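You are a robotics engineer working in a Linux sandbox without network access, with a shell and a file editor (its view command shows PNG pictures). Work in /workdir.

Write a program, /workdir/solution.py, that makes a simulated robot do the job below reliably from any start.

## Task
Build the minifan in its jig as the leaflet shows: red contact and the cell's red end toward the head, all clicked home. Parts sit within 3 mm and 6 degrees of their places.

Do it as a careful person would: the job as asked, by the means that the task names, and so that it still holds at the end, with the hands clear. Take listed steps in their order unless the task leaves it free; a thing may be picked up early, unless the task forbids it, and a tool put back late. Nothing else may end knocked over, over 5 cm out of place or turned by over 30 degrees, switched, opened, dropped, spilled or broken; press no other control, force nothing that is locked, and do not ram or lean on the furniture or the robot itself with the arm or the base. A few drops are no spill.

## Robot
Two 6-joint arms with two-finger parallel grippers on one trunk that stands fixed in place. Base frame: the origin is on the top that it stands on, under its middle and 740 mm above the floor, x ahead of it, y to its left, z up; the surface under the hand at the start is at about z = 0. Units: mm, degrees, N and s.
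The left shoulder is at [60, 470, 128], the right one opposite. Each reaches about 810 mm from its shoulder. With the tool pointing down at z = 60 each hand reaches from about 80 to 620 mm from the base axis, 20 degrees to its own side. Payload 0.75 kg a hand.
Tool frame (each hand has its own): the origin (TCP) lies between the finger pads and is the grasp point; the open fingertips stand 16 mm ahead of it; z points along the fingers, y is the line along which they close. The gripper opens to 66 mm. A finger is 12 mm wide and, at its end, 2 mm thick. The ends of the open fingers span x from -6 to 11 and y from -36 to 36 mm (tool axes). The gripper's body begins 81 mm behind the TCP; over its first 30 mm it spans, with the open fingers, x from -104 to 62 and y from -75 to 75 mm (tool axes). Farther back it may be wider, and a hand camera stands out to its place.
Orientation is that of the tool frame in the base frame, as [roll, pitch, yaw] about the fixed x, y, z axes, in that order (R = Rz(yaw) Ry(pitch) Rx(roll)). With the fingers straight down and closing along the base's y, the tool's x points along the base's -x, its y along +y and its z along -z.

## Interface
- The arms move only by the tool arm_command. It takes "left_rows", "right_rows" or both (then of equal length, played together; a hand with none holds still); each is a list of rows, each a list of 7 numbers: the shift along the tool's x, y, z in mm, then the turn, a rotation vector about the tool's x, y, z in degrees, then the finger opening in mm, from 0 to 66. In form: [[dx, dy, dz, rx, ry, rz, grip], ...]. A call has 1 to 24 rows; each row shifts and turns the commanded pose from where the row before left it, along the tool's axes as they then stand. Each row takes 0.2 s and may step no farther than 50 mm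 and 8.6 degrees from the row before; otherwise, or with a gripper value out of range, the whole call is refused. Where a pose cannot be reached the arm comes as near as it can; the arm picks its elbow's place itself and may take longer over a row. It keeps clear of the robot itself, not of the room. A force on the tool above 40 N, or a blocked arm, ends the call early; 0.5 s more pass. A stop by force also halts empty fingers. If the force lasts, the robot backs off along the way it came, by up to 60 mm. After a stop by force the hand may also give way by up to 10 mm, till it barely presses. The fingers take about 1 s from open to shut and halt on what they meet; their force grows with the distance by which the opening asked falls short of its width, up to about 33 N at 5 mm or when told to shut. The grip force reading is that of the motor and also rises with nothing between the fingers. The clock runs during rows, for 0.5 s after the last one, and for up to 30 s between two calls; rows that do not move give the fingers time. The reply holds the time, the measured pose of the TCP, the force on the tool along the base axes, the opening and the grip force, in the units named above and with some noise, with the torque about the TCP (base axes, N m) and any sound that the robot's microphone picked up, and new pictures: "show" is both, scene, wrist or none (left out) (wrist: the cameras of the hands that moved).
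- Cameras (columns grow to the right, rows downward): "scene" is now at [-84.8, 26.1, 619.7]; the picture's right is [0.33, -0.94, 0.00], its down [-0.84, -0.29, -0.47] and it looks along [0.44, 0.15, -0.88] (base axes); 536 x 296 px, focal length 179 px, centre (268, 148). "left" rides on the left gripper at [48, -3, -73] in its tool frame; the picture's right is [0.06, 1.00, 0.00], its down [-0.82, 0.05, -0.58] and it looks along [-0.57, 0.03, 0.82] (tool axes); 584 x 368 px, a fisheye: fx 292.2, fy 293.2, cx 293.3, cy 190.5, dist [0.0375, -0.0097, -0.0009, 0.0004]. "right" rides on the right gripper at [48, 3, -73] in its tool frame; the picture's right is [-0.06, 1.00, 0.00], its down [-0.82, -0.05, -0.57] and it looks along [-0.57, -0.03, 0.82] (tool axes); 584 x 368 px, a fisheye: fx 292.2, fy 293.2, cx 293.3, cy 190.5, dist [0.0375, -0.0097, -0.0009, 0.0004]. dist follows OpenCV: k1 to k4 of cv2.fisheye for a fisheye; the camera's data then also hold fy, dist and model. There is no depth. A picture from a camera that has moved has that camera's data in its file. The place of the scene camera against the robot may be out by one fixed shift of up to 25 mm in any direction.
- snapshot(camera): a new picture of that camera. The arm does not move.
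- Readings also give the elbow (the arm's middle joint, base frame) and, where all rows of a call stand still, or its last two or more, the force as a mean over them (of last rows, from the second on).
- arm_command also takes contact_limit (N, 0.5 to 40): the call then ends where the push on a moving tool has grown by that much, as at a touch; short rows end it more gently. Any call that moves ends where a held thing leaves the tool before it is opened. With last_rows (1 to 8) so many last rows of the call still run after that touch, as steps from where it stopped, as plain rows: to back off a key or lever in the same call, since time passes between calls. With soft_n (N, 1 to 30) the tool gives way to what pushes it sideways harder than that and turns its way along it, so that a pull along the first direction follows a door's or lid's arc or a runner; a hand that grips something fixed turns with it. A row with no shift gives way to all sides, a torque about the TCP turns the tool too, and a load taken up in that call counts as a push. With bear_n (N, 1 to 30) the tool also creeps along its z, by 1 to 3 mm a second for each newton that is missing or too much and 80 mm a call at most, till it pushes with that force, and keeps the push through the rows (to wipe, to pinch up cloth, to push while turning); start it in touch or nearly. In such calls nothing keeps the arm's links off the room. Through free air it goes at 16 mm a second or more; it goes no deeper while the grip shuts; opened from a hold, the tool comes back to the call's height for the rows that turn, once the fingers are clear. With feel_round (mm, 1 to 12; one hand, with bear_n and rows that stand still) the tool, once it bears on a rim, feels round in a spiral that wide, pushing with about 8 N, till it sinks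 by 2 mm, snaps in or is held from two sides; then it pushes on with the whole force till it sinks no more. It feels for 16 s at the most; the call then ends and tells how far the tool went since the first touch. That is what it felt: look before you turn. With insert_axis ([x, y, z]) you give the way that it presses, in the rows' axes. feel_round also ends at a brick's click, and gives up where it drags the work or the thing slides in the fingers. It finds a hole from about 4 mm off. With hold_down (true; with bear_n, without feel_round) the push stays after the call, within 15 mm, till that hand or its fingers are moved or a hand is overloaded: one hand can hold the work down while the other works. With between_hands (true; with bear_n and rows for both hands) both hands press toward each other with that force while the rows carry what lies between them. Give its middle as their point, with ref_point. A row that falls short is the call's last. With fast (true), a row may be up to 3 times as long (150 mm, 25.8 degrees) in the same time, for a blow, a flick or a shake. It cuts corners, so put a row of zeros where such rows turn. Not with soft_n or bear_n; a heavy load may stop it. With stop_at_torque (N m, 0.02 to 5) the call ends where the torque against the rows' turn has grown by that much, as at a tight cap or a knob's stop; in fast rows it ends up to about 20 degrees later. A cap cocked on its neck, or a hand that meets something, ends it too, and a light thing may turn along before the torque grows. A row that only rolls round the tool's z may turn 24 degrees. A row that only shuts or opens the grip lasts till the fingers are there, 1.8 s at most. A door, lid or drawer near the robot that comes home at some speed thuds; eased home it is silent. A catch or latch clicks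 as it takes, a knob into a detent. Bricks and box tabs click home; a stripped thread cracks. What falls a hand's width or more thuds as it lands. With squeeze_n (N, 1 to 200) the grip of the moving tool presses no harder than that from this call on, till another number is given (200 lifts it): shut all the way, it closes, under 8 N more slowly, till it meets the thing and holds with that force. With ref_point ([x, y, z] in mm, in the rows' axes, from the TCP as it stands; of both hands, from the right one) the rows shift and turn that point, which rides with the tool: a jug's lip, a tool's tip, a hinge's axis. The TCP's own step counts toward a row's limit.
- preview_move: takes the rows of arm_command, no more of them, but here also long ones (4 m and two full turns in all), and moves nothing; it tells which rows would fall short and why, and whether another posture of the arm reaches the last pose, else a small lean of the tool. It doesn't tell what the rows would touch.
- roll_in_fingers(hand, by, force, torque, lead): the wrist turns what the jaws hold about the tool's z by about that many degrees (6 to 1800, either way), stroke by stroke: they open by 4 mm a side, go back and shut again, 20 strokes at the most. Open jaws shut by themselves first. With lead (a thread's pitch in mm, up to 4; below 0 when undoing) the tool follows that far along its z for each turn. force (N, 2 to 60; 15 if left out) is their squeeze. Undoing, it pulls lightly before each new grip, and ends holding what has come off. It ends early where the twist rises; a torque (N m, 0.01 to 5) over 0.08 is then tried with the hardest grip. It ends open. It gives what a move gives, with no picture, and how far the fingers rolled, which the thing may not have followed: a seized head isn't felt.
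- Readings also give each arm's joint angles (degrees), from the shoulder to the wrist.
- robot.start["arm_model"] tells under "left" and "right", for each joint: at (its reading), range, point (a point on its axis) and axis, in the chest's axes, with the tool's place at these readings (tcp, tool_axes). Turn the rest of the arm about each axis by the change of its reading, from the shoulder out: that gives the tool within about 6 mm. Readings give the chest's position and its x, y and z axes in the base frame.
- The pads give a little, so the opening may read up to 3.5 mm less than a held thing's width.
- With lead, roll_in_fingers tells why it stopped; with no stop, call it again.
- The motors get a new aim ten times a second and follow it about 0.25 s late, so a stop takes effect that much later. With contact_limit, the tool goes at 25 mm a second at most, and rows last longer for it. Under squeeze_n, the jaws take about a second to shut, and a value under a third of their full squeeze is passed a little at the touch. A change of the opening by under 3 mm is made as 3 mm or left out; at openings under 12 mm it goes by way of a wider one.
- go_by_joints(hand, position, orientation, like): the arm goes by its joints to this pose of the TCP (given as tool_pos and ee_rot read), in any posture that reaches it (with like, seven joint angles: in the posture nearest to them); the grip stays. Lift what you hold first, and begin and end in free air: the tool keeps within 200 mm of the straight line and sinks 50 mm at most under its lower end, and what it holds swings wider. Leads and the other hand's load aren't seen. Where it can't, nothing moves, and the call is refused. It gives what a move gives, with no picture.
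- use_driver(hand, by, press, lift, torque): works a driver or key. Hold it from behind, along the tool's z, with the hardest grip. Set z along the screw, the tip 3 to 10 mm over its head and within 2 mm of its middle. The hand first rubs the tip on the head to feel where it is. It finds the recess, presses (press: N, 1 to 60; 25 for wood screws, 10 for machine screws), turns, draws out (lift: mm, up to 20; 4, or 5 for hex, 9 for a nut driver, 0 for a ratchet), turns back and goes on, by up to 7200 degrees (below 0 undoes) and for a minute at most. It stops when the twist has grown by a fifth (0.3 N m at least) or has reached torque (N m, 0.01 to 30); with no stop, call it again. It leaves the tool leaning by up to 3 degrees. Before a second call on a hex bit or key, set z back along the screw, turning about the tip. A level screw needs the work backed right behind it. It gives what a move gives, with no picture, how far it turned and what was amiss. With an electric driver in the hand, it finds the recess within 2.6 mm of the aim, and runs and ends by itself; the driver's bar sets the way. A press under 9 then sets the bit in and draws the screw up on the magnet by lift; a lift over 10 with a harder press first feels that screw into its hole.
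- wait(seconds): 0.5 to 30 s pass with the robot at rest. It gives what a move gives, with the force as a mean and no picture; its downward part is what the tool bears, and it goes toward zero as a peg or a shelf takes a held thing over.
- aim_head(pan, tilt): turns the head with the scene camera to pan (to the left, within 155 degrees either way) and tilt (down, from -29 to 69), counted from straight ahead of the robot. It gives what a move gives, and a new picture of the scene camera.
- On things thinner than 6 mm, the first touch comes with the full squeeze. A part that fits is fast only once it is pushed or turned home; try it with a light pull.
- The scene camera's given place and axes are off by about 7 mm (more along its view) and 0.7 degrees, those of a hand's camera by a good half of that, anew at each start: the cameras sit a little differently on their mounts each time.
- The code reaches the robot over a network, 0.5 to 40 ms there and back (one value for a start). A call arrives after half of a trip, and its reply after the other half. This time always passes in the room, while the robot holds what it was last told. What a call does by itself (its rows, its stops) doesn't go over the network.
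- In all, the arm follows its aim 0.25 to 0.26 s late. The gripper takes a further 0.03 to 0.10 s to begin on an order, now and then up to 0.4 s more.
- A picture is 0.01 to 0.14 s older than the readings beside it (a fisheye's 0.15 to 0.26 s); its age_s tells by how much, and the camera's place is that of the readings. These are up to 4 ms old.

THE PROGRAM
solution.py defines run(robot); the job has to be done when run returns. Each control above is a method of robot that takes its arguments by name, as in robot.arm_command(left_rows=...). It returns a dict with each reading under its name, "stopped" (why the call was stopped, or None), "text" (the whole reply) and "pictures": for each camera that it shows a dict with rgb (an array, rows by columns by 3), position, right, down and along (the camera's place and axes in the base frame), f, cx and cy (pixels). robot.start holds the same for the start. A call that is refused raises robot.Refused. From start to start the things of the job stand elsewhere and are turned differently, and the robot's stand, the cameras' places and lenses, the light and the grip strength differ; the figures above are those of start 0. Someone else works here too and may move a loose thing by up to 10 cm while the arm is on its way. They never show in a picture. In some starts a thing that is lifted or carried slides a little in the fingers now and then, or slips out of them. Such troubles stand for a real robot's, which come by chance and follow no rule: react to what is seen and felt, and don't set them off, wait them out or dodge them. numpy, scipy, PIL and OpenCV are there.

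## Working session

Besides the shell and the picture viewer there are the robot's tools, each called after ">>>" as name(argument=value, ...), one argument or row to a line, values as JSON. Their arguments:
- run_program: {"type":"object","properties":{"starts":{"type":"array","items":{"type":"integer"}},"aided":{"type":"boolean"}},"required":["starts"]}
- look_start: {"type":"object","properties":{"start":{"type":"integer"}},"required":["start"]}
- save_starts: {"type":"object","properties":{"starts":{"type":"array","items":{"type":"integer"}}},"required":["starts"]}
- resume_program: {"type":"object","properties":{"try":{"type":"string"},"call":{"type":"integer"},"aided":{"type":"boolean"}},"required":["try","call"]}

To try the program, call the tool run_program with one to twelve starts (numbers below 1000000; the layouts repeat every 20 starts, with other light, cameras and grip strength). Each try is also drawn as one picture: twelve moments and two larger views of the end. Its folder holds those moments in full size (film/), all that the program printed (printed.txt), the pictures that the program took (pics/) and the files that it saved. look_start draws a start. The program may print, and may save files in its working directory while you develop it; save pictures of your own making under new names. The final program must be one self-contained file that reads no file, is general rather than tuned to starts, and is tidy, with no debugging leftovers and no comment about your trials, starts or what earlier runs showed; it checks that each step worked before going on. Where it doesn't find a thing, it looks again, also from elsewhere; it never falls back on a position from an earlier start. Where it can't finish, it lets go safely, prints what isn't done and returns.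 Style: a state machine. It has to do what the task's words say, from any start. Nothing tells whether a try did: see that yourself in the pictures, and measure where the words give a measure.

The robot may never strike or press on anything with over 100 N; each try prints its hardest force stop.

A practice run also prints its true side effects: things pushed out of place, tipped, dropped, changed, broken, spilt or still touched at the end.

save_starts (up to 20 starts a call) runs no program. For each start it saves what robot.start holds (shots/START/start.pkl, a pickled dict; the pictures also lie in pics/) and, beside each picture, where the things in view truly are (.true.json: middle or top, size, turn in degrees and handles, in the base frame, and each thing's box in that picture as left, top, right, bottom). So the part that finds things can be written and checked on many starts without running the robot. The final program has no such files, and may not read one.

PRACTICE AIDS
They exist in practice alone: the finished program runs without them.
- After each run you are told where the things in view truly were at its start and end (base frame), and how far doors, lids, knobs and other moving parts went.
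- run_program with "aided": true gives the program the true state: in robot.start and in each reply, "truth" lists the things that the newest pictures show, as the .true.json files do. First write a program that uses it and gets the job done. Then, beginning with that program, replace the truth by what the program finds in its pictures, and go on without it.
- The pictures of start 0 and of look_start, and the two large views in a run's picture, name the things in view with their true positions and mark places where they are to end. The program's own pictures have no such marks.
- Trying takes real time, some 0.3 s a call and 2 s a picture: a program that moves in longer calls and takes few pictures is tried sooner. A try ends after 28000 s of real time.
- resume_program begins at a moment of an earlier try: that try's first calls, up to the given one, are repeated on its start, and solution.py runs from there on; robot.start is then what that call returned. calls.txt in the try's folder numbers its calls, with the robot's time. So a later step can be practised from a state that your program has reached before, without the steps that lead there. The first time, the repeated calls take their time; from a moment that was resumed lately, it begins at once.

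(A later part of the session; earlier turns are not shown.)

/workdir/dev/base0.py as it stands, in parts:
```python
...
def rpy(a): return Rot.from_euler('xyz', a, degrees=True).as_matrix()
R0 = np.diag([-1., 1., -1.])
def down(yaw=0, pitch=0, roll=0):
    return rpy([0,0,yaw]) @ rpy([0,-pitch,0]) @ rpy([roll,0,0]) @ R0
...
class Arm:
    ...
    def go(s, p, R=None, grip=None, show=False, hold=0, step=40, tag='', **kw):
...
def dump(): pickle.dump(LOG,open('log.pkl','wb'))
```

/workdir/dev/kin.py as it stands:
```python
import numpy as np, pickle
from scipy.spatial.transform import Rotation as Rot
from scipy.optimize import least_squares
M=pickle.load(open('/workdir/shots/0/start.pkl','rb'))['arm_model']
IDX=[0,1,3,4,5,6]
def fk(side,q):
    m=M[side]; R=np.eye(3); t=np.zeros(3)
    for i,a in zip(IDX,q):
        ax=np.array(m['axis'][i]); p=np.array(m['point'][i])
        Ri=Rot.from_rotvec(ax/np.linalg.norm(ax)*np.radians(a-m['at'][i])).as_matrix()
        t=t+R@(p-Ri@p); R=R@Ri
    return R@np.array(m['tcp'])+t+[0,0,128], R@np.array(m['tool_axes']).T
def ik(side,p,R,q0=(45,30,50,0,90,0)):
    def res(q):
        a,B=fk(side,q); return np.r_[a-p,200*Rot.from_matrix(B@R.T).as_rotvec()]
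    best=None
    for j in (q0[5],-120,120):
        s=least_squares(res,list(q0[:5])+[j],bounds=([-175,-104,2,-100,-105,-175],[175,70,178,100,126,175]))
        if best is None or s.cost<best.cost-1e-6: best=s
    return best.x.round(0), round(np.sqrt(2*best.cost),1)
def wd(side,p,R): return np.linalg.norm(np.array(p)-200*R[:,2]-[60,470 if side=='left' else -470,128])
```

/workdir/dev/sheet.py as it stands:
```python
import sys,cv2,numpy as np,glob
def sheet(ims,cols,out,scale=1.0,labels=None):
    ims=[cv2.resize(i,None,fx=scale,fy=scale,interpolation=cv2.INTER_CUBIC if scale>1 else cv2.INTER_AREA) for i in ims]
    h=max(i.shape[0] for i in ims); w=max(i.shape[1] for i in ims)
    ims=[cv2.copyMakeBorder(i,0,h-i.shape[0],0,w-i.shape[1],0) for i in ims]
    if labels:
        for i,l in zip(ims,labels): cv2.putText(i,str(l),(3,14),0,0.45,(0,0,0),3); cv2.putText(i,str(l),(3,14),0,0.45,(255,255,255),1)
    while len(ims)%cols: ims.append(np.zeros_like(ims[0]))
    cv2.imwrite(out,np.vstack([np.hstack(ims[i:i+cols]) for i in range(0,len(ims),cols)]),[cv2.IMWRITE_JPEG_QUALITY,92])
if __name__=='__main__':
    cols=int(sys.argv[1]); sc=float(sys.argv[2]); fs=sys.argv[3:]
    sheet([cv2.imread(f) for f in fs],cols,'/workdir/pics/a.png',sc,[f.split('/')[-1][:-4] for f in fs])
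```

View /workdir/pics/a.png

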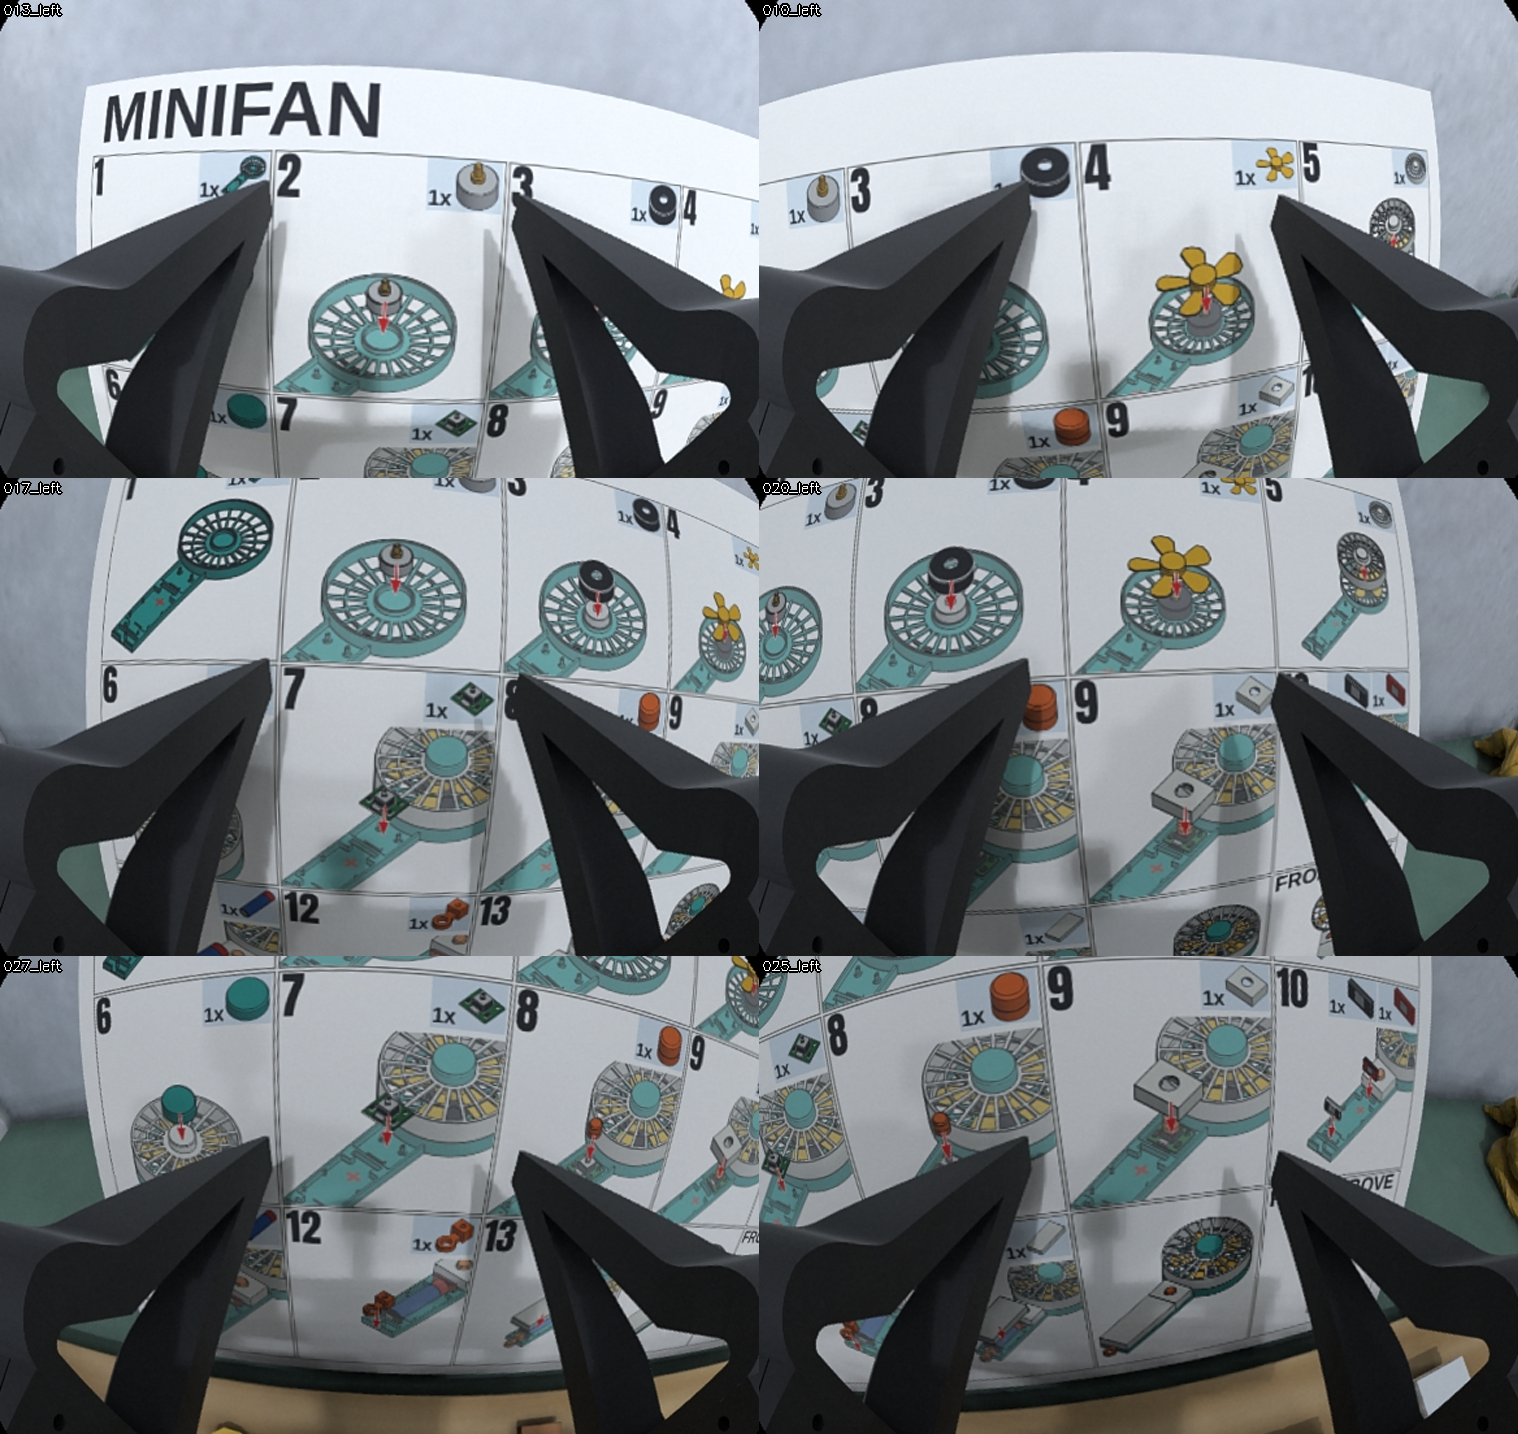

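```bash
cd /workdir
cat dev/base0.py > solution.py; cat >> solution.py <<'EOF'
def flip(lean,az=0): return rpy([0,0,az])@down(0,lean)@rpy([0,0,180])
AL=np.array([-0.57,0,0.82])
def look(a,t,R,z=78,tag=''):
    d=R@AL; t=np.array(t,float); k=(z-t[2])/-d[2]
    p=t-k*d
    e=a.p-a.cp
    a.go(p+[0,0,0],R,show=True,hold=2,tag=tag)
def run(robot):
    L=Arm(robot,'left'); A=Arm(robot,'right')
    Y=75
    L.go([300,300,200]); A.go([250,-200,200])
    for n,t in [('red',(330,Y-125)),('black',(330,Y-205)),('eye',(310,Y-295)),('cell',(445,Y-305)),('lid',(447,Y-212)),('cover',(470,Y-120))]:
        look(A,[*t,28],down(0,15),tag=n)
    A.go([330,-150,150],down(90,10))
    for n,t in [('cover',(470,Y-120)),('cell',(445,Y-305)),('eye',(310,Y-295)),('black',(330,Y-205)),('red',(330,Y-125))]:
        look(A,[*t,28],down(90,20),tag=n)
    A.go([330,-150,150],down(179,0))
    for n,t in [('red',(330,Y-125)),('black',(330,Y-205)),('eye',(310,Y-295)),('cell',(445,Y-305)),('lid',(447,Y-212)),('cover',(470,Y-120))]:
        look(A,[*t,28],flip(28),tag=n)
    for n,t in [('cover',(470,Y-120)),('eye',(310,Y-295)),('black',(330,Y-205)),('red',(330,Y-125))]:
        look(A,[*t,28],flip(0 if n!='cover' else 15),tag=n)
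    A.go([300,-330,200])
    parts=[('cap',(335,Y+285)),('clamp',(350,Y+200)),('button',(270,Y+200)),('pcb',(275,Y+120)),('motor',(360,Y+120)),('rotor',(463,Y+153))]
    for n,t in parts: look(L,[*t,28],down(0,20),tag=n)
    look(L,[453,Y+290,40],down(0,20),z=100,tag='grille')
    L.go([330,200,120])
    for x in (290,340,390,450): look(L,[x,Y,28],down(0,5),tag='shell')
    L.go([330,150,150],down(-90,10))
    for x in (450,390,340,290): look(L,[x,Y,28],down(-90,10),tag='shell')
    look(L,[275,Y+120,28],down(-90,20),tag='pcb')
    L.go([330,150,150],down(-179,0))
    for x in (280,320,360,400,450): look(L,[x,Y,28],flip(28),tag='shell')
    for x in (390,340,290): look(L,[x,Y,28],flip(3),tag='shell')
    for n,t in parts[::-1]: look(L,[*t,28],flip(25),tag=n,z=85)
    L.go(L.cp+[0,0,40])
    look(L,[453,Y+290,40],flip(25,-10),z=100,tag='grille')
    dump()
EOF
```

```text
(no output)
```

>>> run_program(
  starts=[9],
)

```text
start 9: the program ran to its end; ended at 100 s after 61 calls; force stops 0; side effects: none; picture: runs/005_start9/film.png
truly, at the start (base frame, mm): small motor middle [360.0, 195.0, 34.0], turned -90.0 degrees; circuit board middle [275.0, 195.0, 29.0], turned -90.0 degrees; red contact plate middle [330.0, -50.0, 30.0], turned -90.0 degrees; black contact plate middle [330.0, -130.0, 30.0], turned -90.0 degrees; battery cell middle [445.0, -230.0, 30.0], turned -90.0 degrees; strap eye middle [310.0, -220.0, 28.0], turned -90.0 degrees; motor clamp middle [350.0, 275.0, 29.0], turned -90.0 degrees; fan rotor middle [463.0, 228.0, 29.0], turned -90.0 degrees; fan grille middle [453.0, 365.0, 40.0], turned -90.0 degrees; grille centre cap middle [335.0, 360.0, 27.0], turned -90.0 degrees; push button middle [270.0, 275.0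, 27.0], turned -90.0 degrees; switch cover middle [470.0, -45.0, 31.0], turned -90.0 degrees; battery lid middle [447.0, -137.0, 31.0], turned -90.0 degrees; minifan shell middle [384.0, 75.0, 29.0], turned -90.0 degrees; minifan jig board middle [375.0, 75.0, 14.0], turned -90.0 degrees; minifan leaflet middle [640.0, 75.0, 133.0], turned -90.0 degrees
truly, at the end (base frame, mm): small motor middle [360.0, 195.0, 34.0], turned -90.0 degrees; circuit board middle [275.0, 195.0, 29.0], turned -90.0 degrees; red contact plate middle [330.0, -50.0, 30.0], turned -90.0 degrees; black contact plate middle [330.0, -130.0, 30.0], turned -90.0 degrees; battery cell middle [445.0, -230.0, 30.0], turned -90.0 degrees; strap eye middle [310.0, -220.0, 28.0], turned -90.0 degrees; motor clamp middle [350.0, 275.0, 29.0], turned -90.0 degrees; fan rotor middle [463.0, 228.0, 29.0], turned -90.0 degrees; fan grille middle [453.0, 365.0, 40.0], turned -90.0 degrees; grille centre cap middle [335.0, 360.0, 27.0], turned -90.0 degrees; push button middle [270.0, 275.0, 27.0], turned -90.0 degrees; switch cover middle [470.0, -45.0, 31.0], turned -90.0 degrees; battery lid middle [447.0, -137.0, 31.0], turned -90.0 degrees; folded yellow t-shirt middle [315.0, -472.0, 31.0], turned -89.0 degrees; folded yellow t-shirt middle [325.0, -468.0, 10.0], turned -91.0 degrees; minifan shell middle [384.0, 75.0, 29.0], turned -90.0 degrees
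1 cmd [450.  124.7  78. ] err [-0.4  3.2  0.3] [ 0.1 -0.1  0.2] f [-4.3  3.9  0. ] gap 66.0 0.1 None
shell left t 69.5 cmd [390.  124.7  78. ] err [  0.    1.6 -11.7] [ 0.7  0.8 -0.1] f [ 5.4 -5.5 -0.8] gap 66.0 0.1 None
shell left t 70.8 cmd [340.  124.7  78. ] err [ 0.5  1.7 -7.7] [ 0.7  0.6 -0. ] f [ 4.  -4.6 -0.6] gap 66.0 0.0 None
shell left t 72.2 cmd [290.  124.7  78. ] err [ 1.8  0.6 -6.3] [0.8 0.4 0. ] f [ 3.8 -4.2 -1.3] gap 66.0 0.1 None
pcb left t 73.9 cmd [275.  265.9  78. ] err [ 1.5 -3.  -0.5] [-0.  -0.  -0.1] f [ 3.6 -2.8 -1.3] gap 66.0 0.1 None
 left t 76.9 cmd [330. 150. 150.] err [ 0.4  1.3 -1.1] [ 0.1 -0.1  0.4] f [-2.3  3.3 -1.2] gap 66.0 0.0 None
shell left t 78.6 cmd [286.  75.  78.] err [ 2.5 -1.2  6.5] [-0.3 -0.3  0.1] f [-0.6 -0.5  1.7] gap 66.0 0.1 None
shell left t 79.8 cmd [326.  75.  78.] err [1.7 3.5 4.2] [ 0.4 -0.2  0.4] f [-1.9  3.8  1.2] gap 66.0 0.1 None
shell left t 81.0 cmd [366.  75.  78.] err [2.5 3.3 3.5] [ 0.4 -0.1  0.4] f [-2.1  5.   0.5] gap 66.0 0.0 None
shell left t 82.1 cmd [406.  75.  78.] err [2.3 3.3 4.4] [ 0.2 -0.1  0.3] f [-3.   4.7  0.3] gap 66.0 0.1 None
shell left t 83.5 cmd [456.  75.  78.] err [0.4 1.2 2.8] [0.1 0.  0.1] f [-3.4  5.3  0.1] gap 66.0 0.1 None
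shell left t 85.2 cmd [421.  75.  78.] err [-0.3 -0.6  1.4] [ 0.3 -0.2  0.1] f [-4.5  5.1 -0.5] gap 66.0 0.0 None
shell left t 86.6 cmd [371.  75.  78.] err [  0.1   0.  -10.4] [ 1.2  0.7 -0. ] f [ 4.9 -6.4 -0.6] gap 66.0 0.1 None
shell left t 87.9 cmd [321.  75.  78.] err [  1.    2.5 -10.2] [ 1.2  0.4 -0. ] f [ 3.5 -7.4 -0.6] gap 66.0 0.0 None
rotor left t 90.1 cmd [472.8 228.   85. ] err [ 0.3 -0.8 -9. ] [0.5 0.8 0.4] f [ 5.2 -3.7 -0.7] gap 66.0 0.1 None
motor left t 91.6 cmd [369.8 195.   85. ] err [-0.  -1.1 -4.3] [0.5 0.2 0.1] f [ 3.7 -3.  -2.1] gap 66.0 0.0 None
pcb left t 93.2 cmd [284.8 195.   85. ] err [ 1.1  0.6 -3.7] [ 0.5 -0.1  0.1] f [ 2.2 -3.7 -1.1] gap 66.0 0.0 None
button left t 94.7 cmd [279.8 275.   85. ] err [ 1.5  1.6 -3.4] [ 0.5 -0.3  0.2] f [ 1.1 -3.7 -0.3] gap 66.0 0.1 None
clamp left t 96.1 cmd [359.8 275.   85. ] err [-2.4  5.3  1. ] [ 0.4 -0.1  0.2] f [-3.   2.4  0.5] gap 66.0 0.1 None
cap left t 97.6 cmd [344.8 360.   85. ] err [ 0.4 -3.  -1.1] [0.2 0.1 0.1] f [ 3.9 -1.8 -0.7] gap 66.0 0.0 None
 left t 98.4 cmd [344.8 360.  125. ] err [-1.2 -0.2 -6.6] [ 0.4  0.4 -0. ] f [-1.1 -0.8 -2.3] gap 66.0 0.0 None
grille left t 100.1 cmd [463.2 363.2 100. ] err [-2.2  2.1  0.7] [-0.3  0.   0.1] f [-3.6  0.7 -1.2] gap 66.0 0.1 None
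```

```bash
cd /workdir; python3 -c "
import pickle,cv2,sys
sys.path.insert(0,'dev')
from sheet import sheet
L=pickle.load(open('runs/005_start9/log.pkl','rb'))
V=[(i,l) for i,l in enumerate(L) if l[4].get('pictures')]
print([(i,l[0]) for i,l in V])
S=[(i,l) for i,l in V if l[0]=='shell']
S=[S[k] for k in (0,2,5,7,8,10,12,14)]
sheet([l[4]['pictures'][l[1]]['rgb'][:,:,::-1].copy() for i,l in S],2,'pics/a.png',1.4,[i for i,l in S])
"
```

```text
[(2, 'red'), (3, 'black'), (4, 'eye'), (5, 'cell'), (6, 'lid'), (7, 'cover'), (9, 'cover'), (10, 'cell'), (11, 'eye'), (12, 'black'), (13, 'red'), (15, 'red'), (16, 'black'), (17, 'eye'), (18, 'cell'), (19, 'lid'), (20, 'cover'), (21, 'cover'), (22, 'eye'), (23, 'black'), (24, 'red'), (26, 'cap'), (27, 'clamp'), (28, 'button'), (29, 'pcb'), (30, 'motor'), (31, 'rotor'), (32, 'grille'), (34, 'shell'), (35, 'shell'), (36, 'shell'), (37, 'shell'), (39, 'shell'), (40, 'shell'), (41, 'shell'), (42, 'shell'), (43, 'pcb'), (45, 'shell'), (46, 'shell'), (47, 'shell'), (48, 'shell'), (49, 'shell'), (50, 'shell'), (51, 'shell'), (52, 'shell'), (53, 'rotor'), (54, 'motor'), (55, 'pcb'), (56, 'button'), (57, 'clamp'), (58, 'cap'), (60, 'grille')]
```

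View /workdir/pics/a.png

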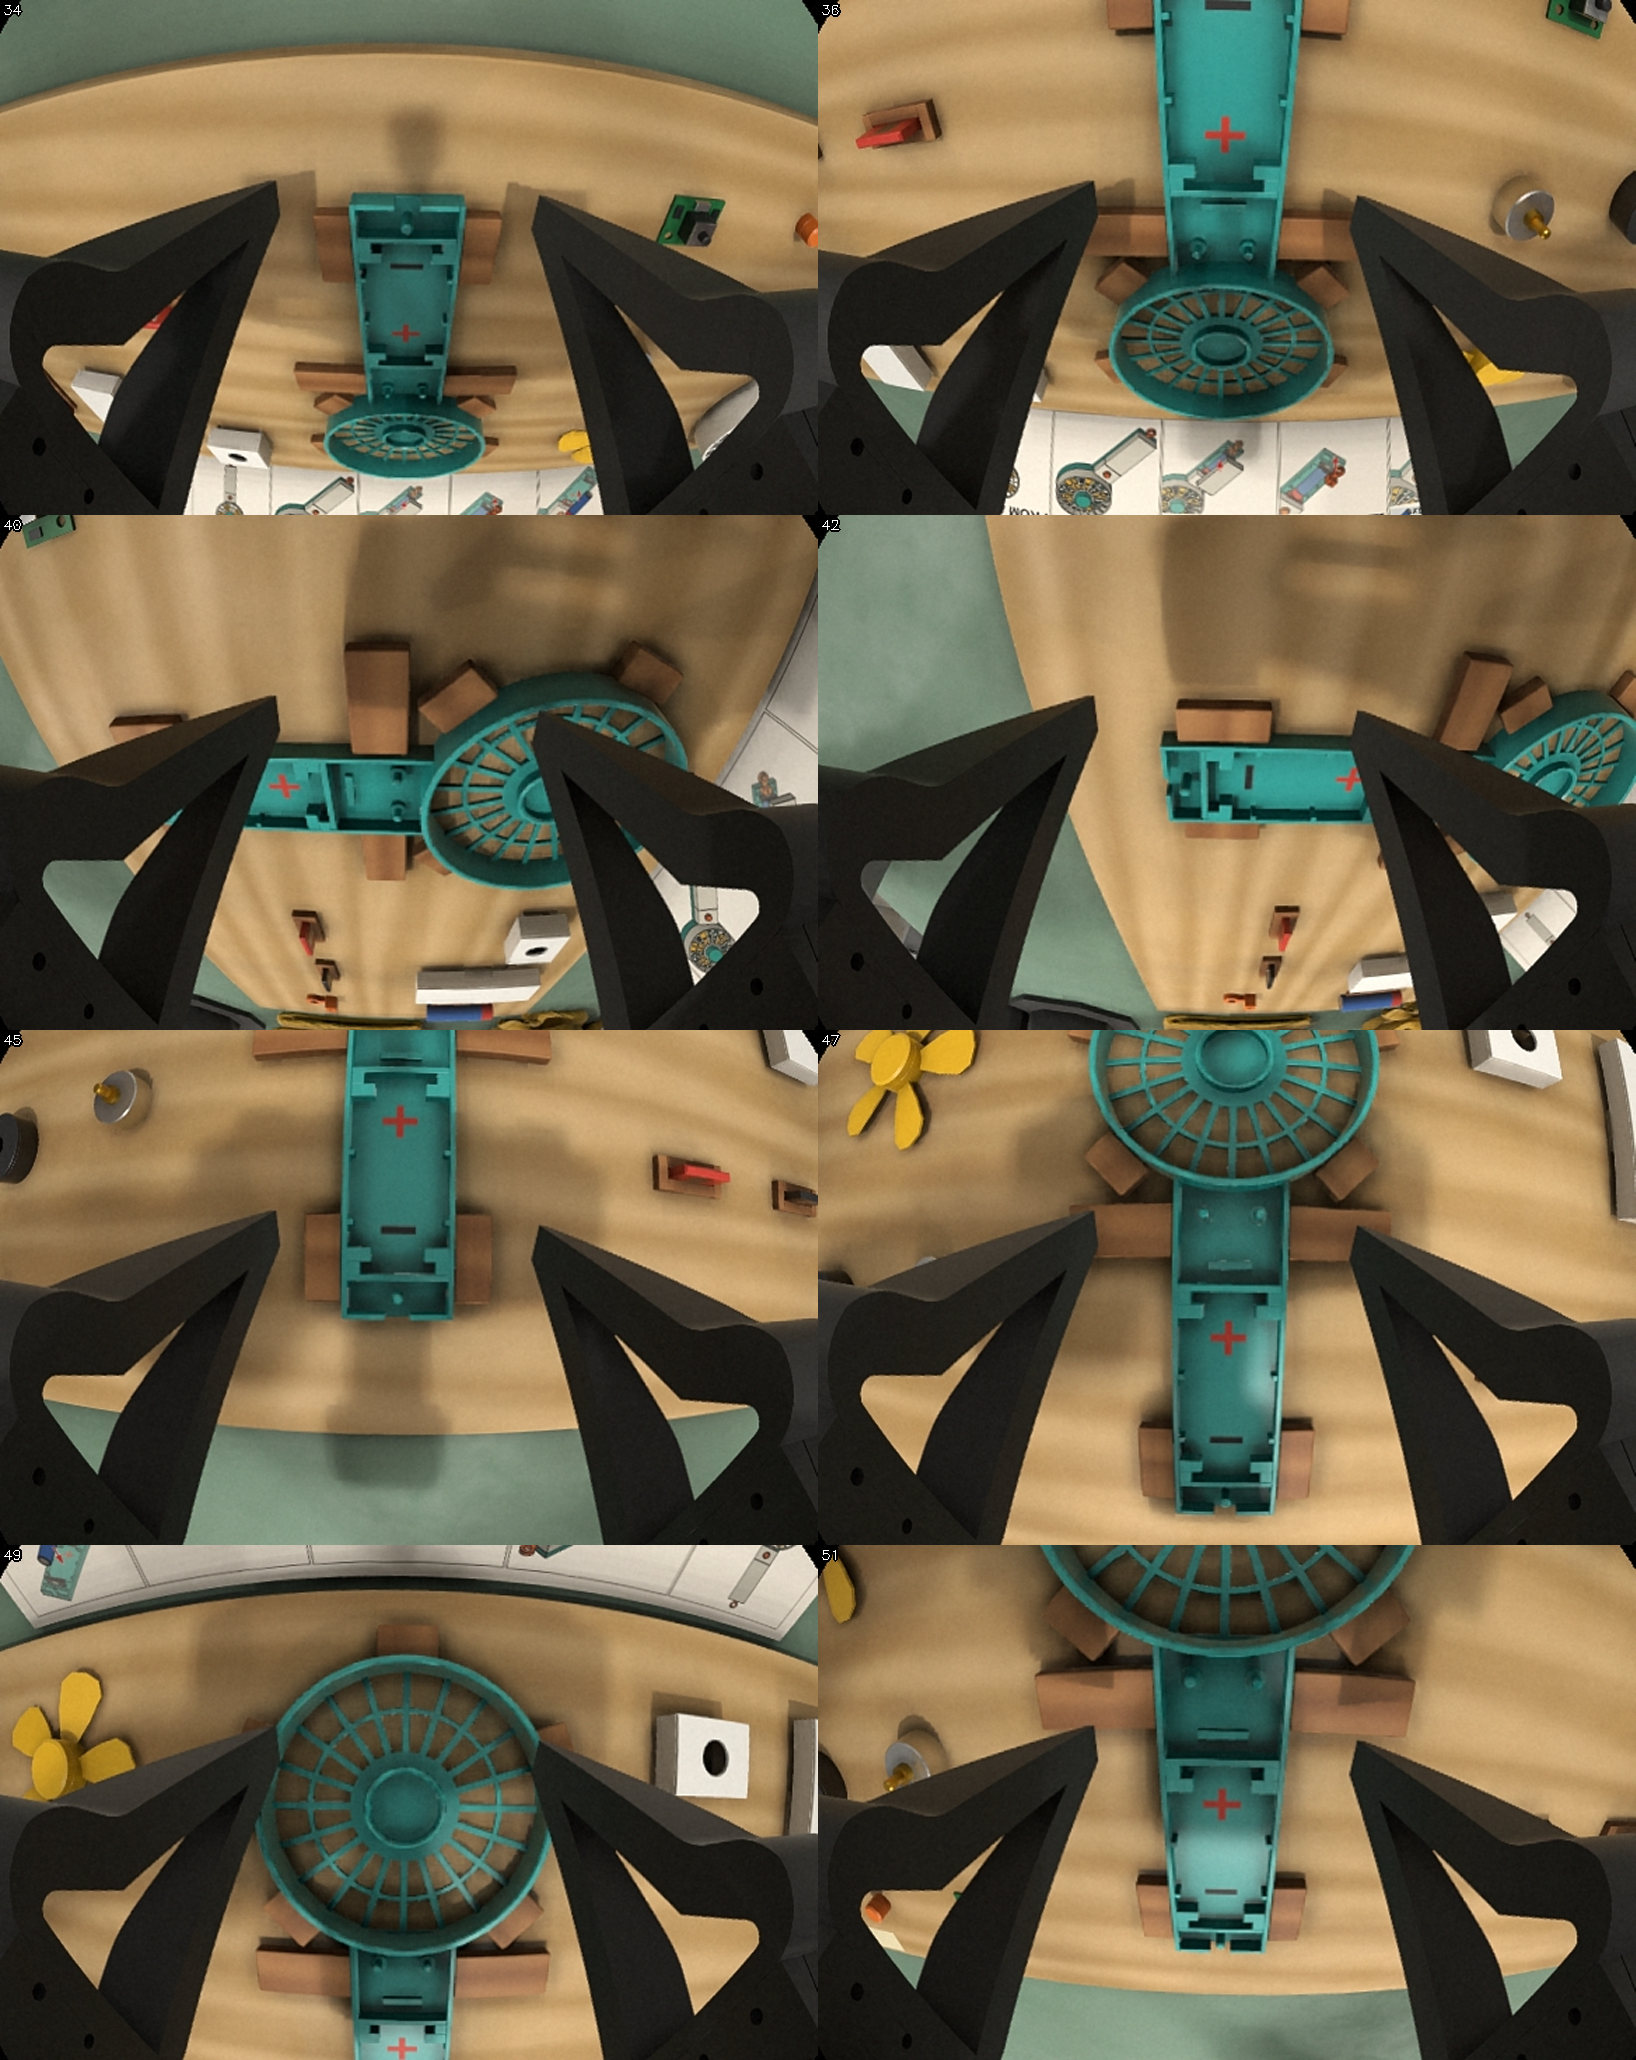

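```bash
cd /workdir; python3 -c "
import pickle,cv2,sys
sys.path.insert(0,'dev')
from sheet import sheet
L=pickle.load(open('runs/005_start9/log.pkl','rb'))
ids=[2,13,15,24,3,12,16,23,4,11,17,22,7,9,20,21,29,43,55,28,30,54,27,57,26,58,56,10]
sheet([L[i][4]['pictures'][L[i][1]]['rgb'][120:270,210:370,::-1].copy() for i in ids],4,'pics/a.png',2.0,[f'{i} {L[i][0]}' for i in ids])
ids=[5,18,6,19,31,53,32,60]
sheet([L[i][4]['pictures'][L[i][1]]['rgb'][50:330,150:430,::-1].copy() for i in ids],4,'pics/b.png',1.4,[f'{i} {L[i][0]}' for i in ids])
"
```

```text
(no output)
```

View /workdir/pics/a.png

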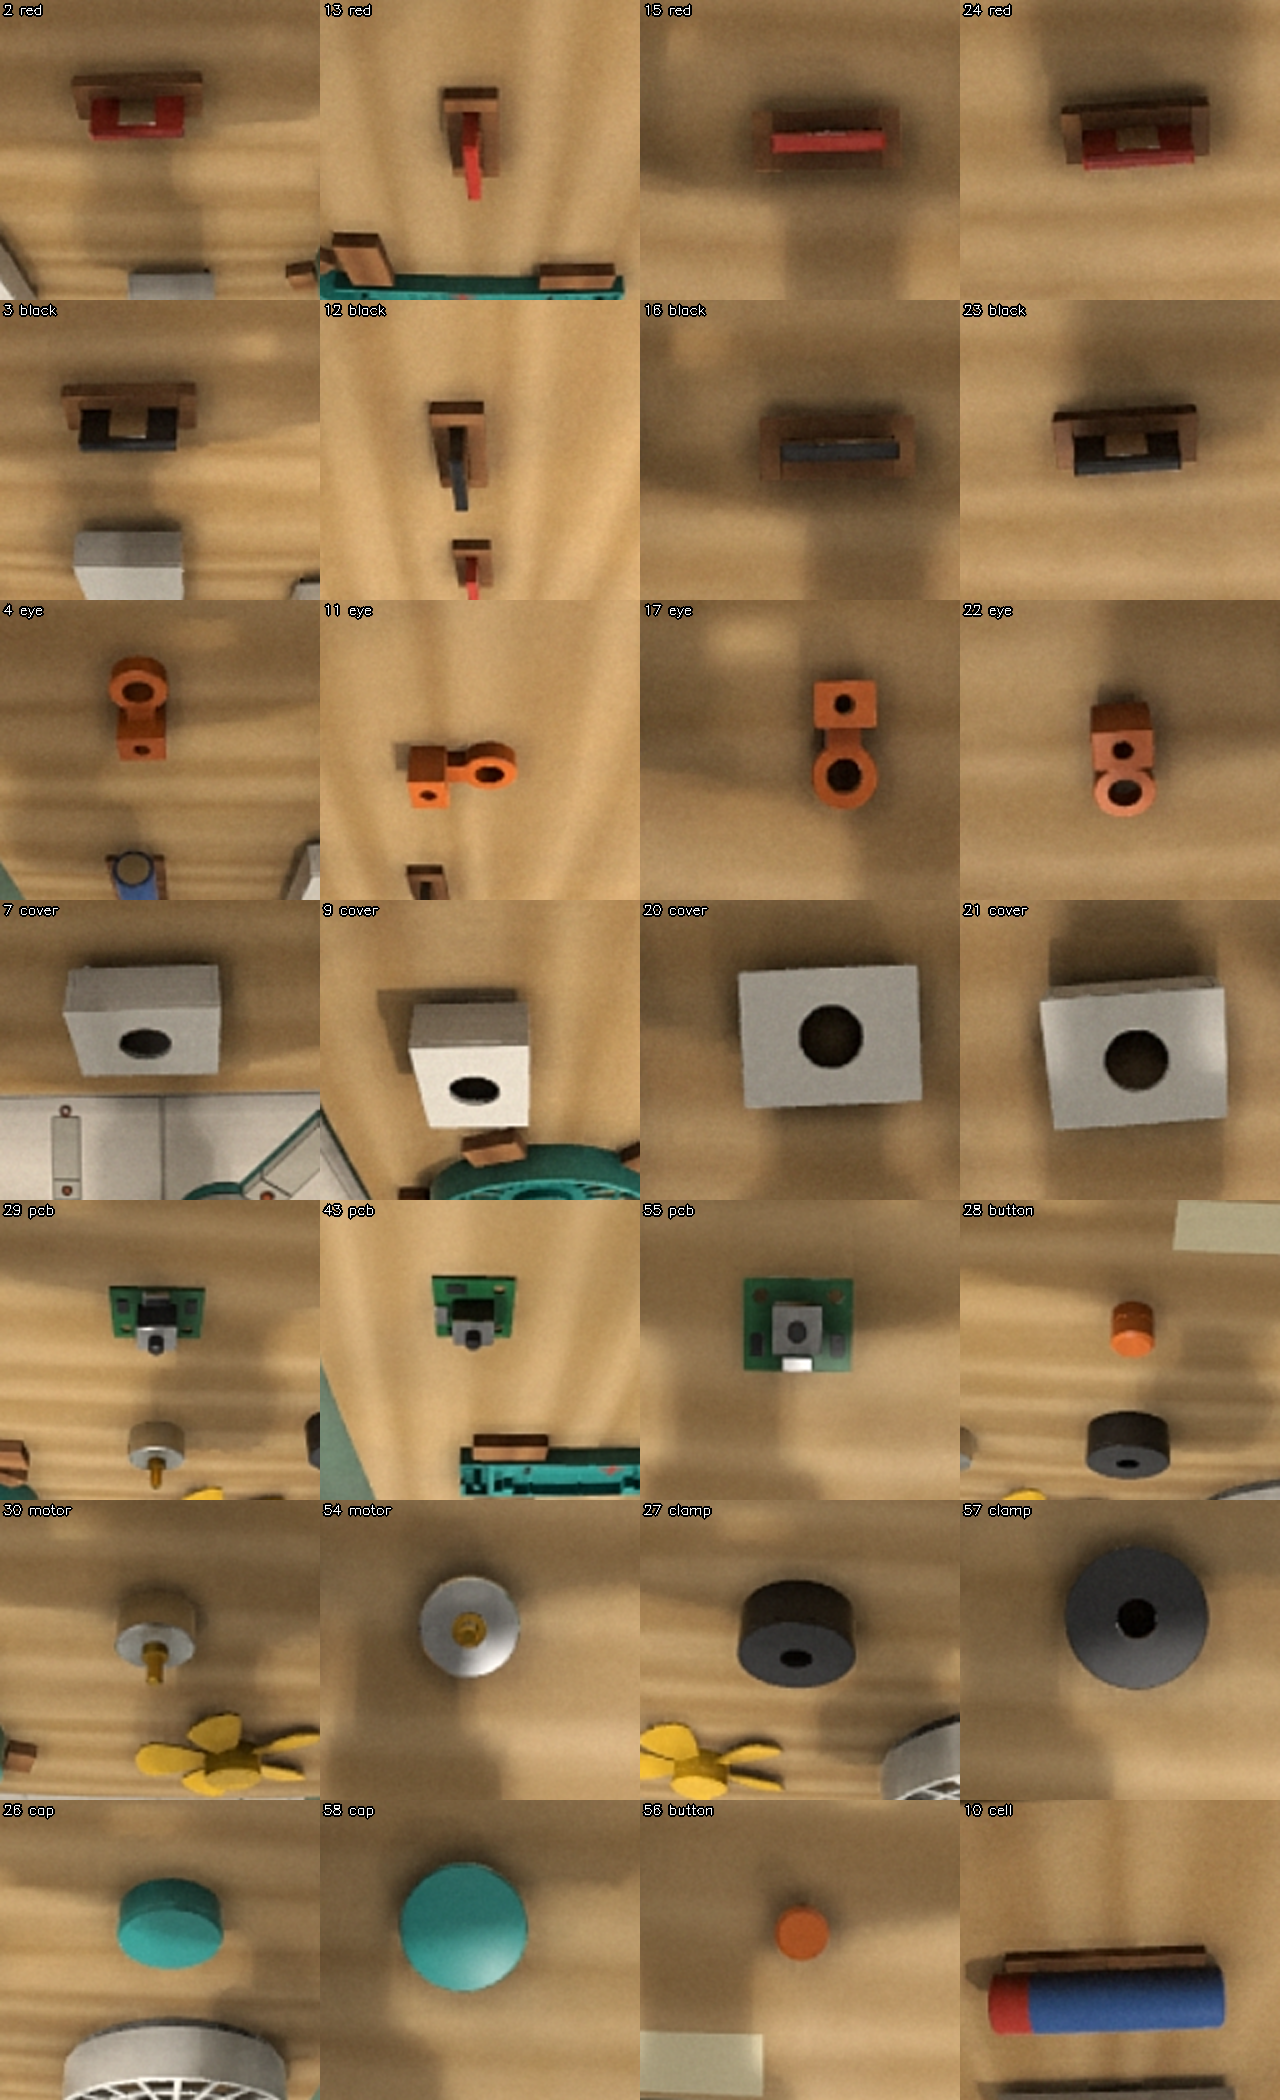

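View /workdir/pics/b.png

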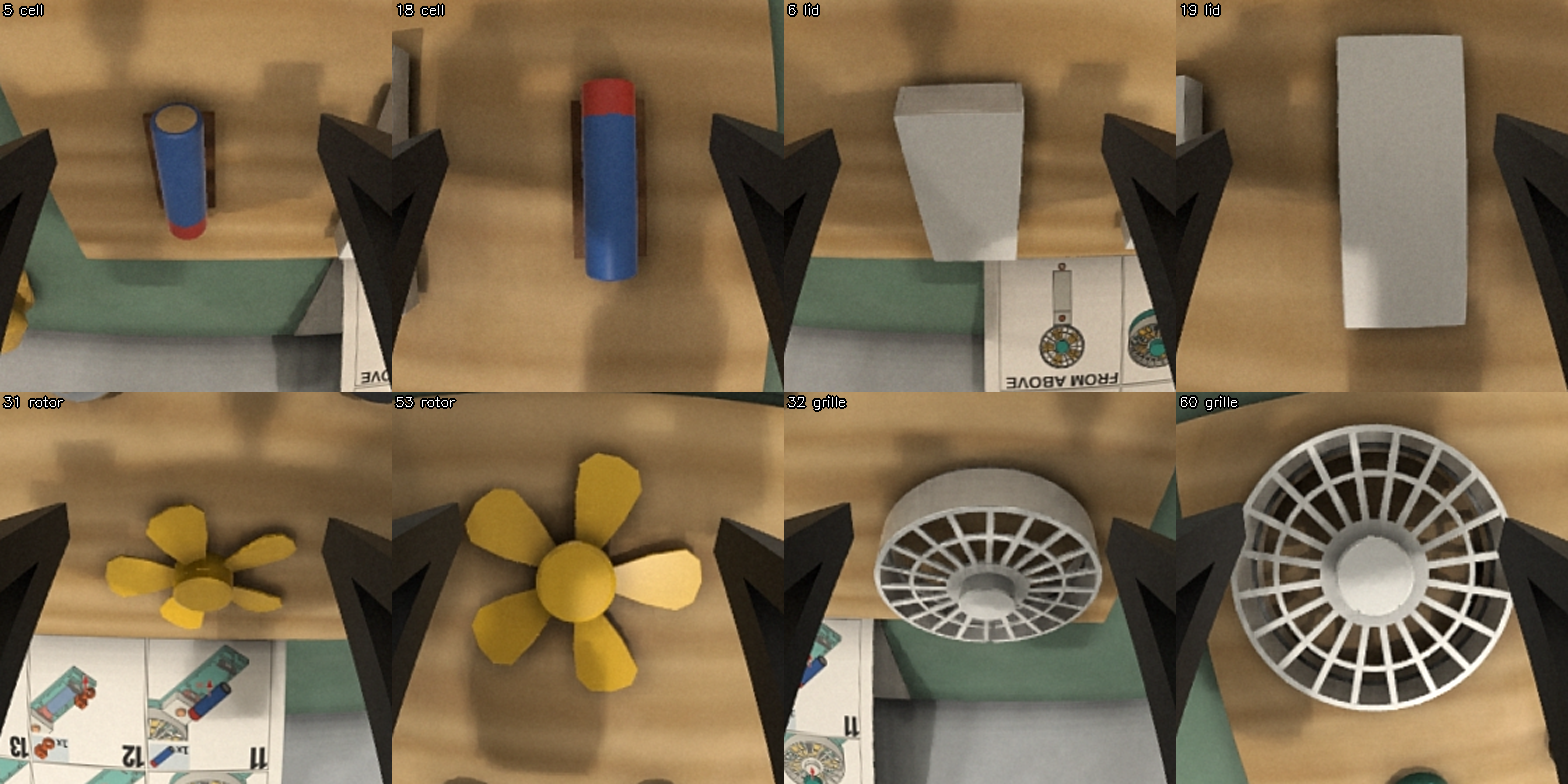

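```bash
cd /workdir/dev
python3 -c "
from kin import *; from base0 import *
np.set_printoptions(linewidth=200,suppress=True,precision=2)
L=pickle.load(open('../runs/005_start9/log.pkl','rb'))
def ikx(side,p,R,q0):
    def res(q):
        a,B=fk(side,q); return np.r_[a-p,200*Rot.from_matrix(B@R.T).as_rotvec()]
    return least_squares(res,q0).x
def jac(side,q):
    p,R=fk(side,q); J=np.zeros((6,6))
    for i in range(6):
        d=np.zeros(6); d[i]=.01; a,B=fk(side,q+d); J[:,i]=np.r_[(a-p)/1000,Rot.from_matrix(B@R.T).as_rotvec()]/np.radians(.01)
    return J
prev={}
E=[];T=[]
for tag,side,cp,cR,r in L:
    q=np.array(r[side+'_joint angles'])[IDX]
    qm=ikx(side,r[side+'_tool_pos'],rpy(r[side+'_ee_rot']),q); qc=ikx(side,cp,cR,q)
    tau=jac(side,qm).T@np.r_[r[side+'_force'],r[side+'_moment']]
    if side in prev and (len(E)%2==0): print(side[0],'move',(qc-prev[side]).round(0),'err',qm-qc,'tau',tau)
    E.append(qm-qc);T.append(tau)
    prev[side]=qc
E=np.array(E);T=np.array(T)
for j in range(6): print(j,np.polyfit(np.radians(E[:,j]),T[:,j],1),np.corrcoef(E[:,j],T[:,j])[0,1])
"

```

```text
r move [ 14.  27. -12. -16. -21.  21.] err [-0.03 -0.4   0.18  0.21  0.38 -0.08] tau [ 0.11 -0.03  1.3   0.21  1.02  0.  ]
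r move [ -4. -15.  19.  -0.  -5.  -3.] err [ 0.2  -0.36  0.6   0.21  0.09  0.4 ] tau [ 0.31  0.01 -1.52  0.02 -0.84  0.03]
r move [  9.  11. -17.  -1.   7.   8.] err [-0.05 -0.88  1.24  0.46 -0.65 -0.14] tau [0.07 0.81 2.1  0.31 1.01 0.03]
r move [  -8.  -28.   30.   20.   -0. -104.] err [-0.01  0.85 -0.18  0.07 -0.49  0.18] tau [-0.16  0.01 -1.57 -0.03 -1.2  -0.02]
r move [-20. -18.  30.   4.  -4. -25.] err [-0.86  0.76  0.86  1.02 -0.5  -1.13] tau [-0.06  0.41 -1.29  0.15 -1.15  0.01]
r move [ 13.  11. -13.  -2.  -2.  14.] err [-0.18 -0.7   1.19  0.87 -0.25 -0.7 ] tau [ 0.32  0.38  1.43 -0.04  0.85  0.01]
r move [  4.  -0. -17. -18.  30. -75.] err [-0.21  0.58  0.54  0.32 -0.23  0.22] tau [-0.28  1.28  0.95 -0.1  -0.1   0.03]
r move [ -5. -12.  19.  -2.  -8.   0.] err [-0.3   0.77 -0.3   0.2   0.13 -0.38] tau [ 0.34  0.27 -1.56 -0.13 -0.96  0.05]
r move [-18.  14. -19.   7.  -4. -23.] err [ 0.41 -0.79  1.11  0.02 -0.12  0.79] tau [-0.21 -0.18  1.    0.    0.75 -0.05]
r move [  5.  17. -29.   2.  13.  -2.] err [-0.12 -0.43  0.17  0.23 -0.05 -0.05] tau [-0.64  0.37  1.71  0.07  1.28  0.02]
r move [ -7. -40.  66.  11. -16.  -8.] err [-0.25  1.04 -0.23  0.37 -0.43 -0.02] tau [ 0.15  0.71 -0.73  0.01 -0.86 -0.02]
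r move [  6.  12. -21.  -0.   9.   6.] err [ 0.24 -0.33  0.21  0.32 -0.15  0.08] tau [ 0.24  0.36  1.45  0.17  0.97 -0.01]
l move [  4. -15.  40. -18. -40.  15.] err [ 0.42  0.38  0.01 -0.43 -0.27  0.98] tau [ 0.04 -0.09 -1.14  0.02 -0.52  0.09]
l move [18. -8.  7. -2.  6. 18.] err [ 0.24  0.7  -0.01 -0.87 -0.59  0.99] tau [ 0.04 -0.09 -1.37 -0.15 -0.91  0.07]
l move [-15.   6.  -7.   1.  -4. -15.] err [ 0.25 -0.26  0.55 -0.81  0.15  0.76] tau [-0.15  0.25  1.4   0.17  0.83  0.03]
l move [-19. -19.  18.   7.  -3. -23.] err [ 0.08  0.67 -1.01  0.19  0.52 -0.11] tau [ 0.42  0.18 -1.4   0.09 -0.86  0.03]
l move [ 13.  18. -19.  14.  10.   6.] err [-0.19 -0.07  0.24 -0.75 -0.36  0.04] tau [-0.24  0.43  1.63 -0.07  0.87 -0.02]
l move [-5.  5. -8.  0.  3. -6.] err [ 0.13 -0.47  0.9  -0.54 -0.59  0.54] tau [0.13 0.6  1.92 0.12 1.13 0.03]
l move [ -3. -27.  29.  11.  -6. -96.] err [ 0.01  0.84  0.08 -0.28 -0.64  0.1 ] tau [ 0.08  0.28 -1.17  0.06 -1.05 -0.  ]
l move [ 5. -9. 14. -0. -6.  4.] err [-0.17  1.26  0.28  0.1  -0.43 -0.4 ] tau [-0.01  0.02 -2.04  0.11 -1.39 -0.01]
l move [ 6. -5.  8. -1. -3.  5.] err [-0.19  1.1  -0.34 -0.18  0.13 -0.06] tau [-0.35  0.35 -1.38 -0.03 -0.96  0.03]
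l move [ 18.  23. -46. -23.  32. -57.] err [-0.09 -0.09  0.34 -0.14 -0.24  0.34] tau [-0.15  0.32  1.29 -0.02  0.7  -0.01]
l move [-5.  2. -4.  1. -1. -5.] err [-0.23 -0.52  0.01 -0.12  0.79 -0.18] tau [-0.32 -0.26  1.04  0.05  0.92 -0.02]
l move [-4.  4. -6.  1.  0. -6.] err [-0.36 -0.46 -0.11  0.02  0.58 -0.37] tau [-0.48  0.09  1.49  0.1   1.06  0.01]
l move [ -4.   5. -14.  24.  22. -16.] err [ 0.2   0.09 -0.42 -0.36  0.44  0.36] tau [-0.05  0.44  1.67 -0.02  1.2  -0.  ]
l move [ 5. -6.  9. -0. -4.  5.] err [-0.14  1.16  0.14 -0.32 -0.07 -0.07] tau [ 0.51 -0.09 -2.17  0.23 -1.51  0.05]
l move [14. -9. 13. -6.  2. 18.] err [ 0.22  0.82 -0.25 -0.32  0.13  0.43] tau [-0.06  0.5  -1.05 -0.12 -0.9   0.04]
l move [ -8. -13.  14.   0.  -4.  -7.] err [-0.05  0.62  0.3  -1.07 -0.36  0.95] tau [ 0.56  0.03 -1.09 -0.02 -0.62 -0.01]
l move [-13. -11.  12.   5.  -5. -16.] err [ 0.72  0.59 -0.33 -0.64  0.18  1.23] tau [ 0.04  0.19 -1.11 -0.14 -0.54 -0.02]
l move [-13.  22. -17.  13.  -8. -30.] err [-0.37 -0.54  0.53  0.63 -0.05 -0.66] tau [0.09 0.51 1.52 0.1  0.67 0.03]
0 [14.03 -0.02] 0.22755781831466587
1 [-2.98  0.23] -0.10280476744007118
2 [75.   -0.02] 0.46294894860713204
3 [1.54 0.04] 0.11200486204000204
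4 [20.53  0.12] 0.1579077287654396
5 [0.24 0.01] 0.06465551451025667
```

```bash
cd /workdir; cat dev/base0.py > solution.py; cat >> solution.py <<'EOF'
def flip(lean,az=0): return rpy([0,0,az])@down(0,lean)@rpy([0,0,180])
def run(robot):
    L=Arm(robot,'left'); A=Arm(robot,'right')
    L.cR=R0.copy()
    A.go([250,-330,200])
    L.go([350,250,200],down(-90)); L.go([350,200,200],down(-179))
    P=np.array([447,75,90.])
    L.go(P,flip(20),hold=2)
    for i in range(3): L.go(P,hold=5,tag='wait')
    for ax in range(3):
        e=np.eye(3)[ax]
        for s in list(range(2,13,2))+list(range(10,-13,-2))+list(range(-10,1,2)):
            L.go(P+s*e*(1.5 if ax==2 else 1),tag='ax%d'%ax)
    dump()
EOF
```

```text
(no output)
```

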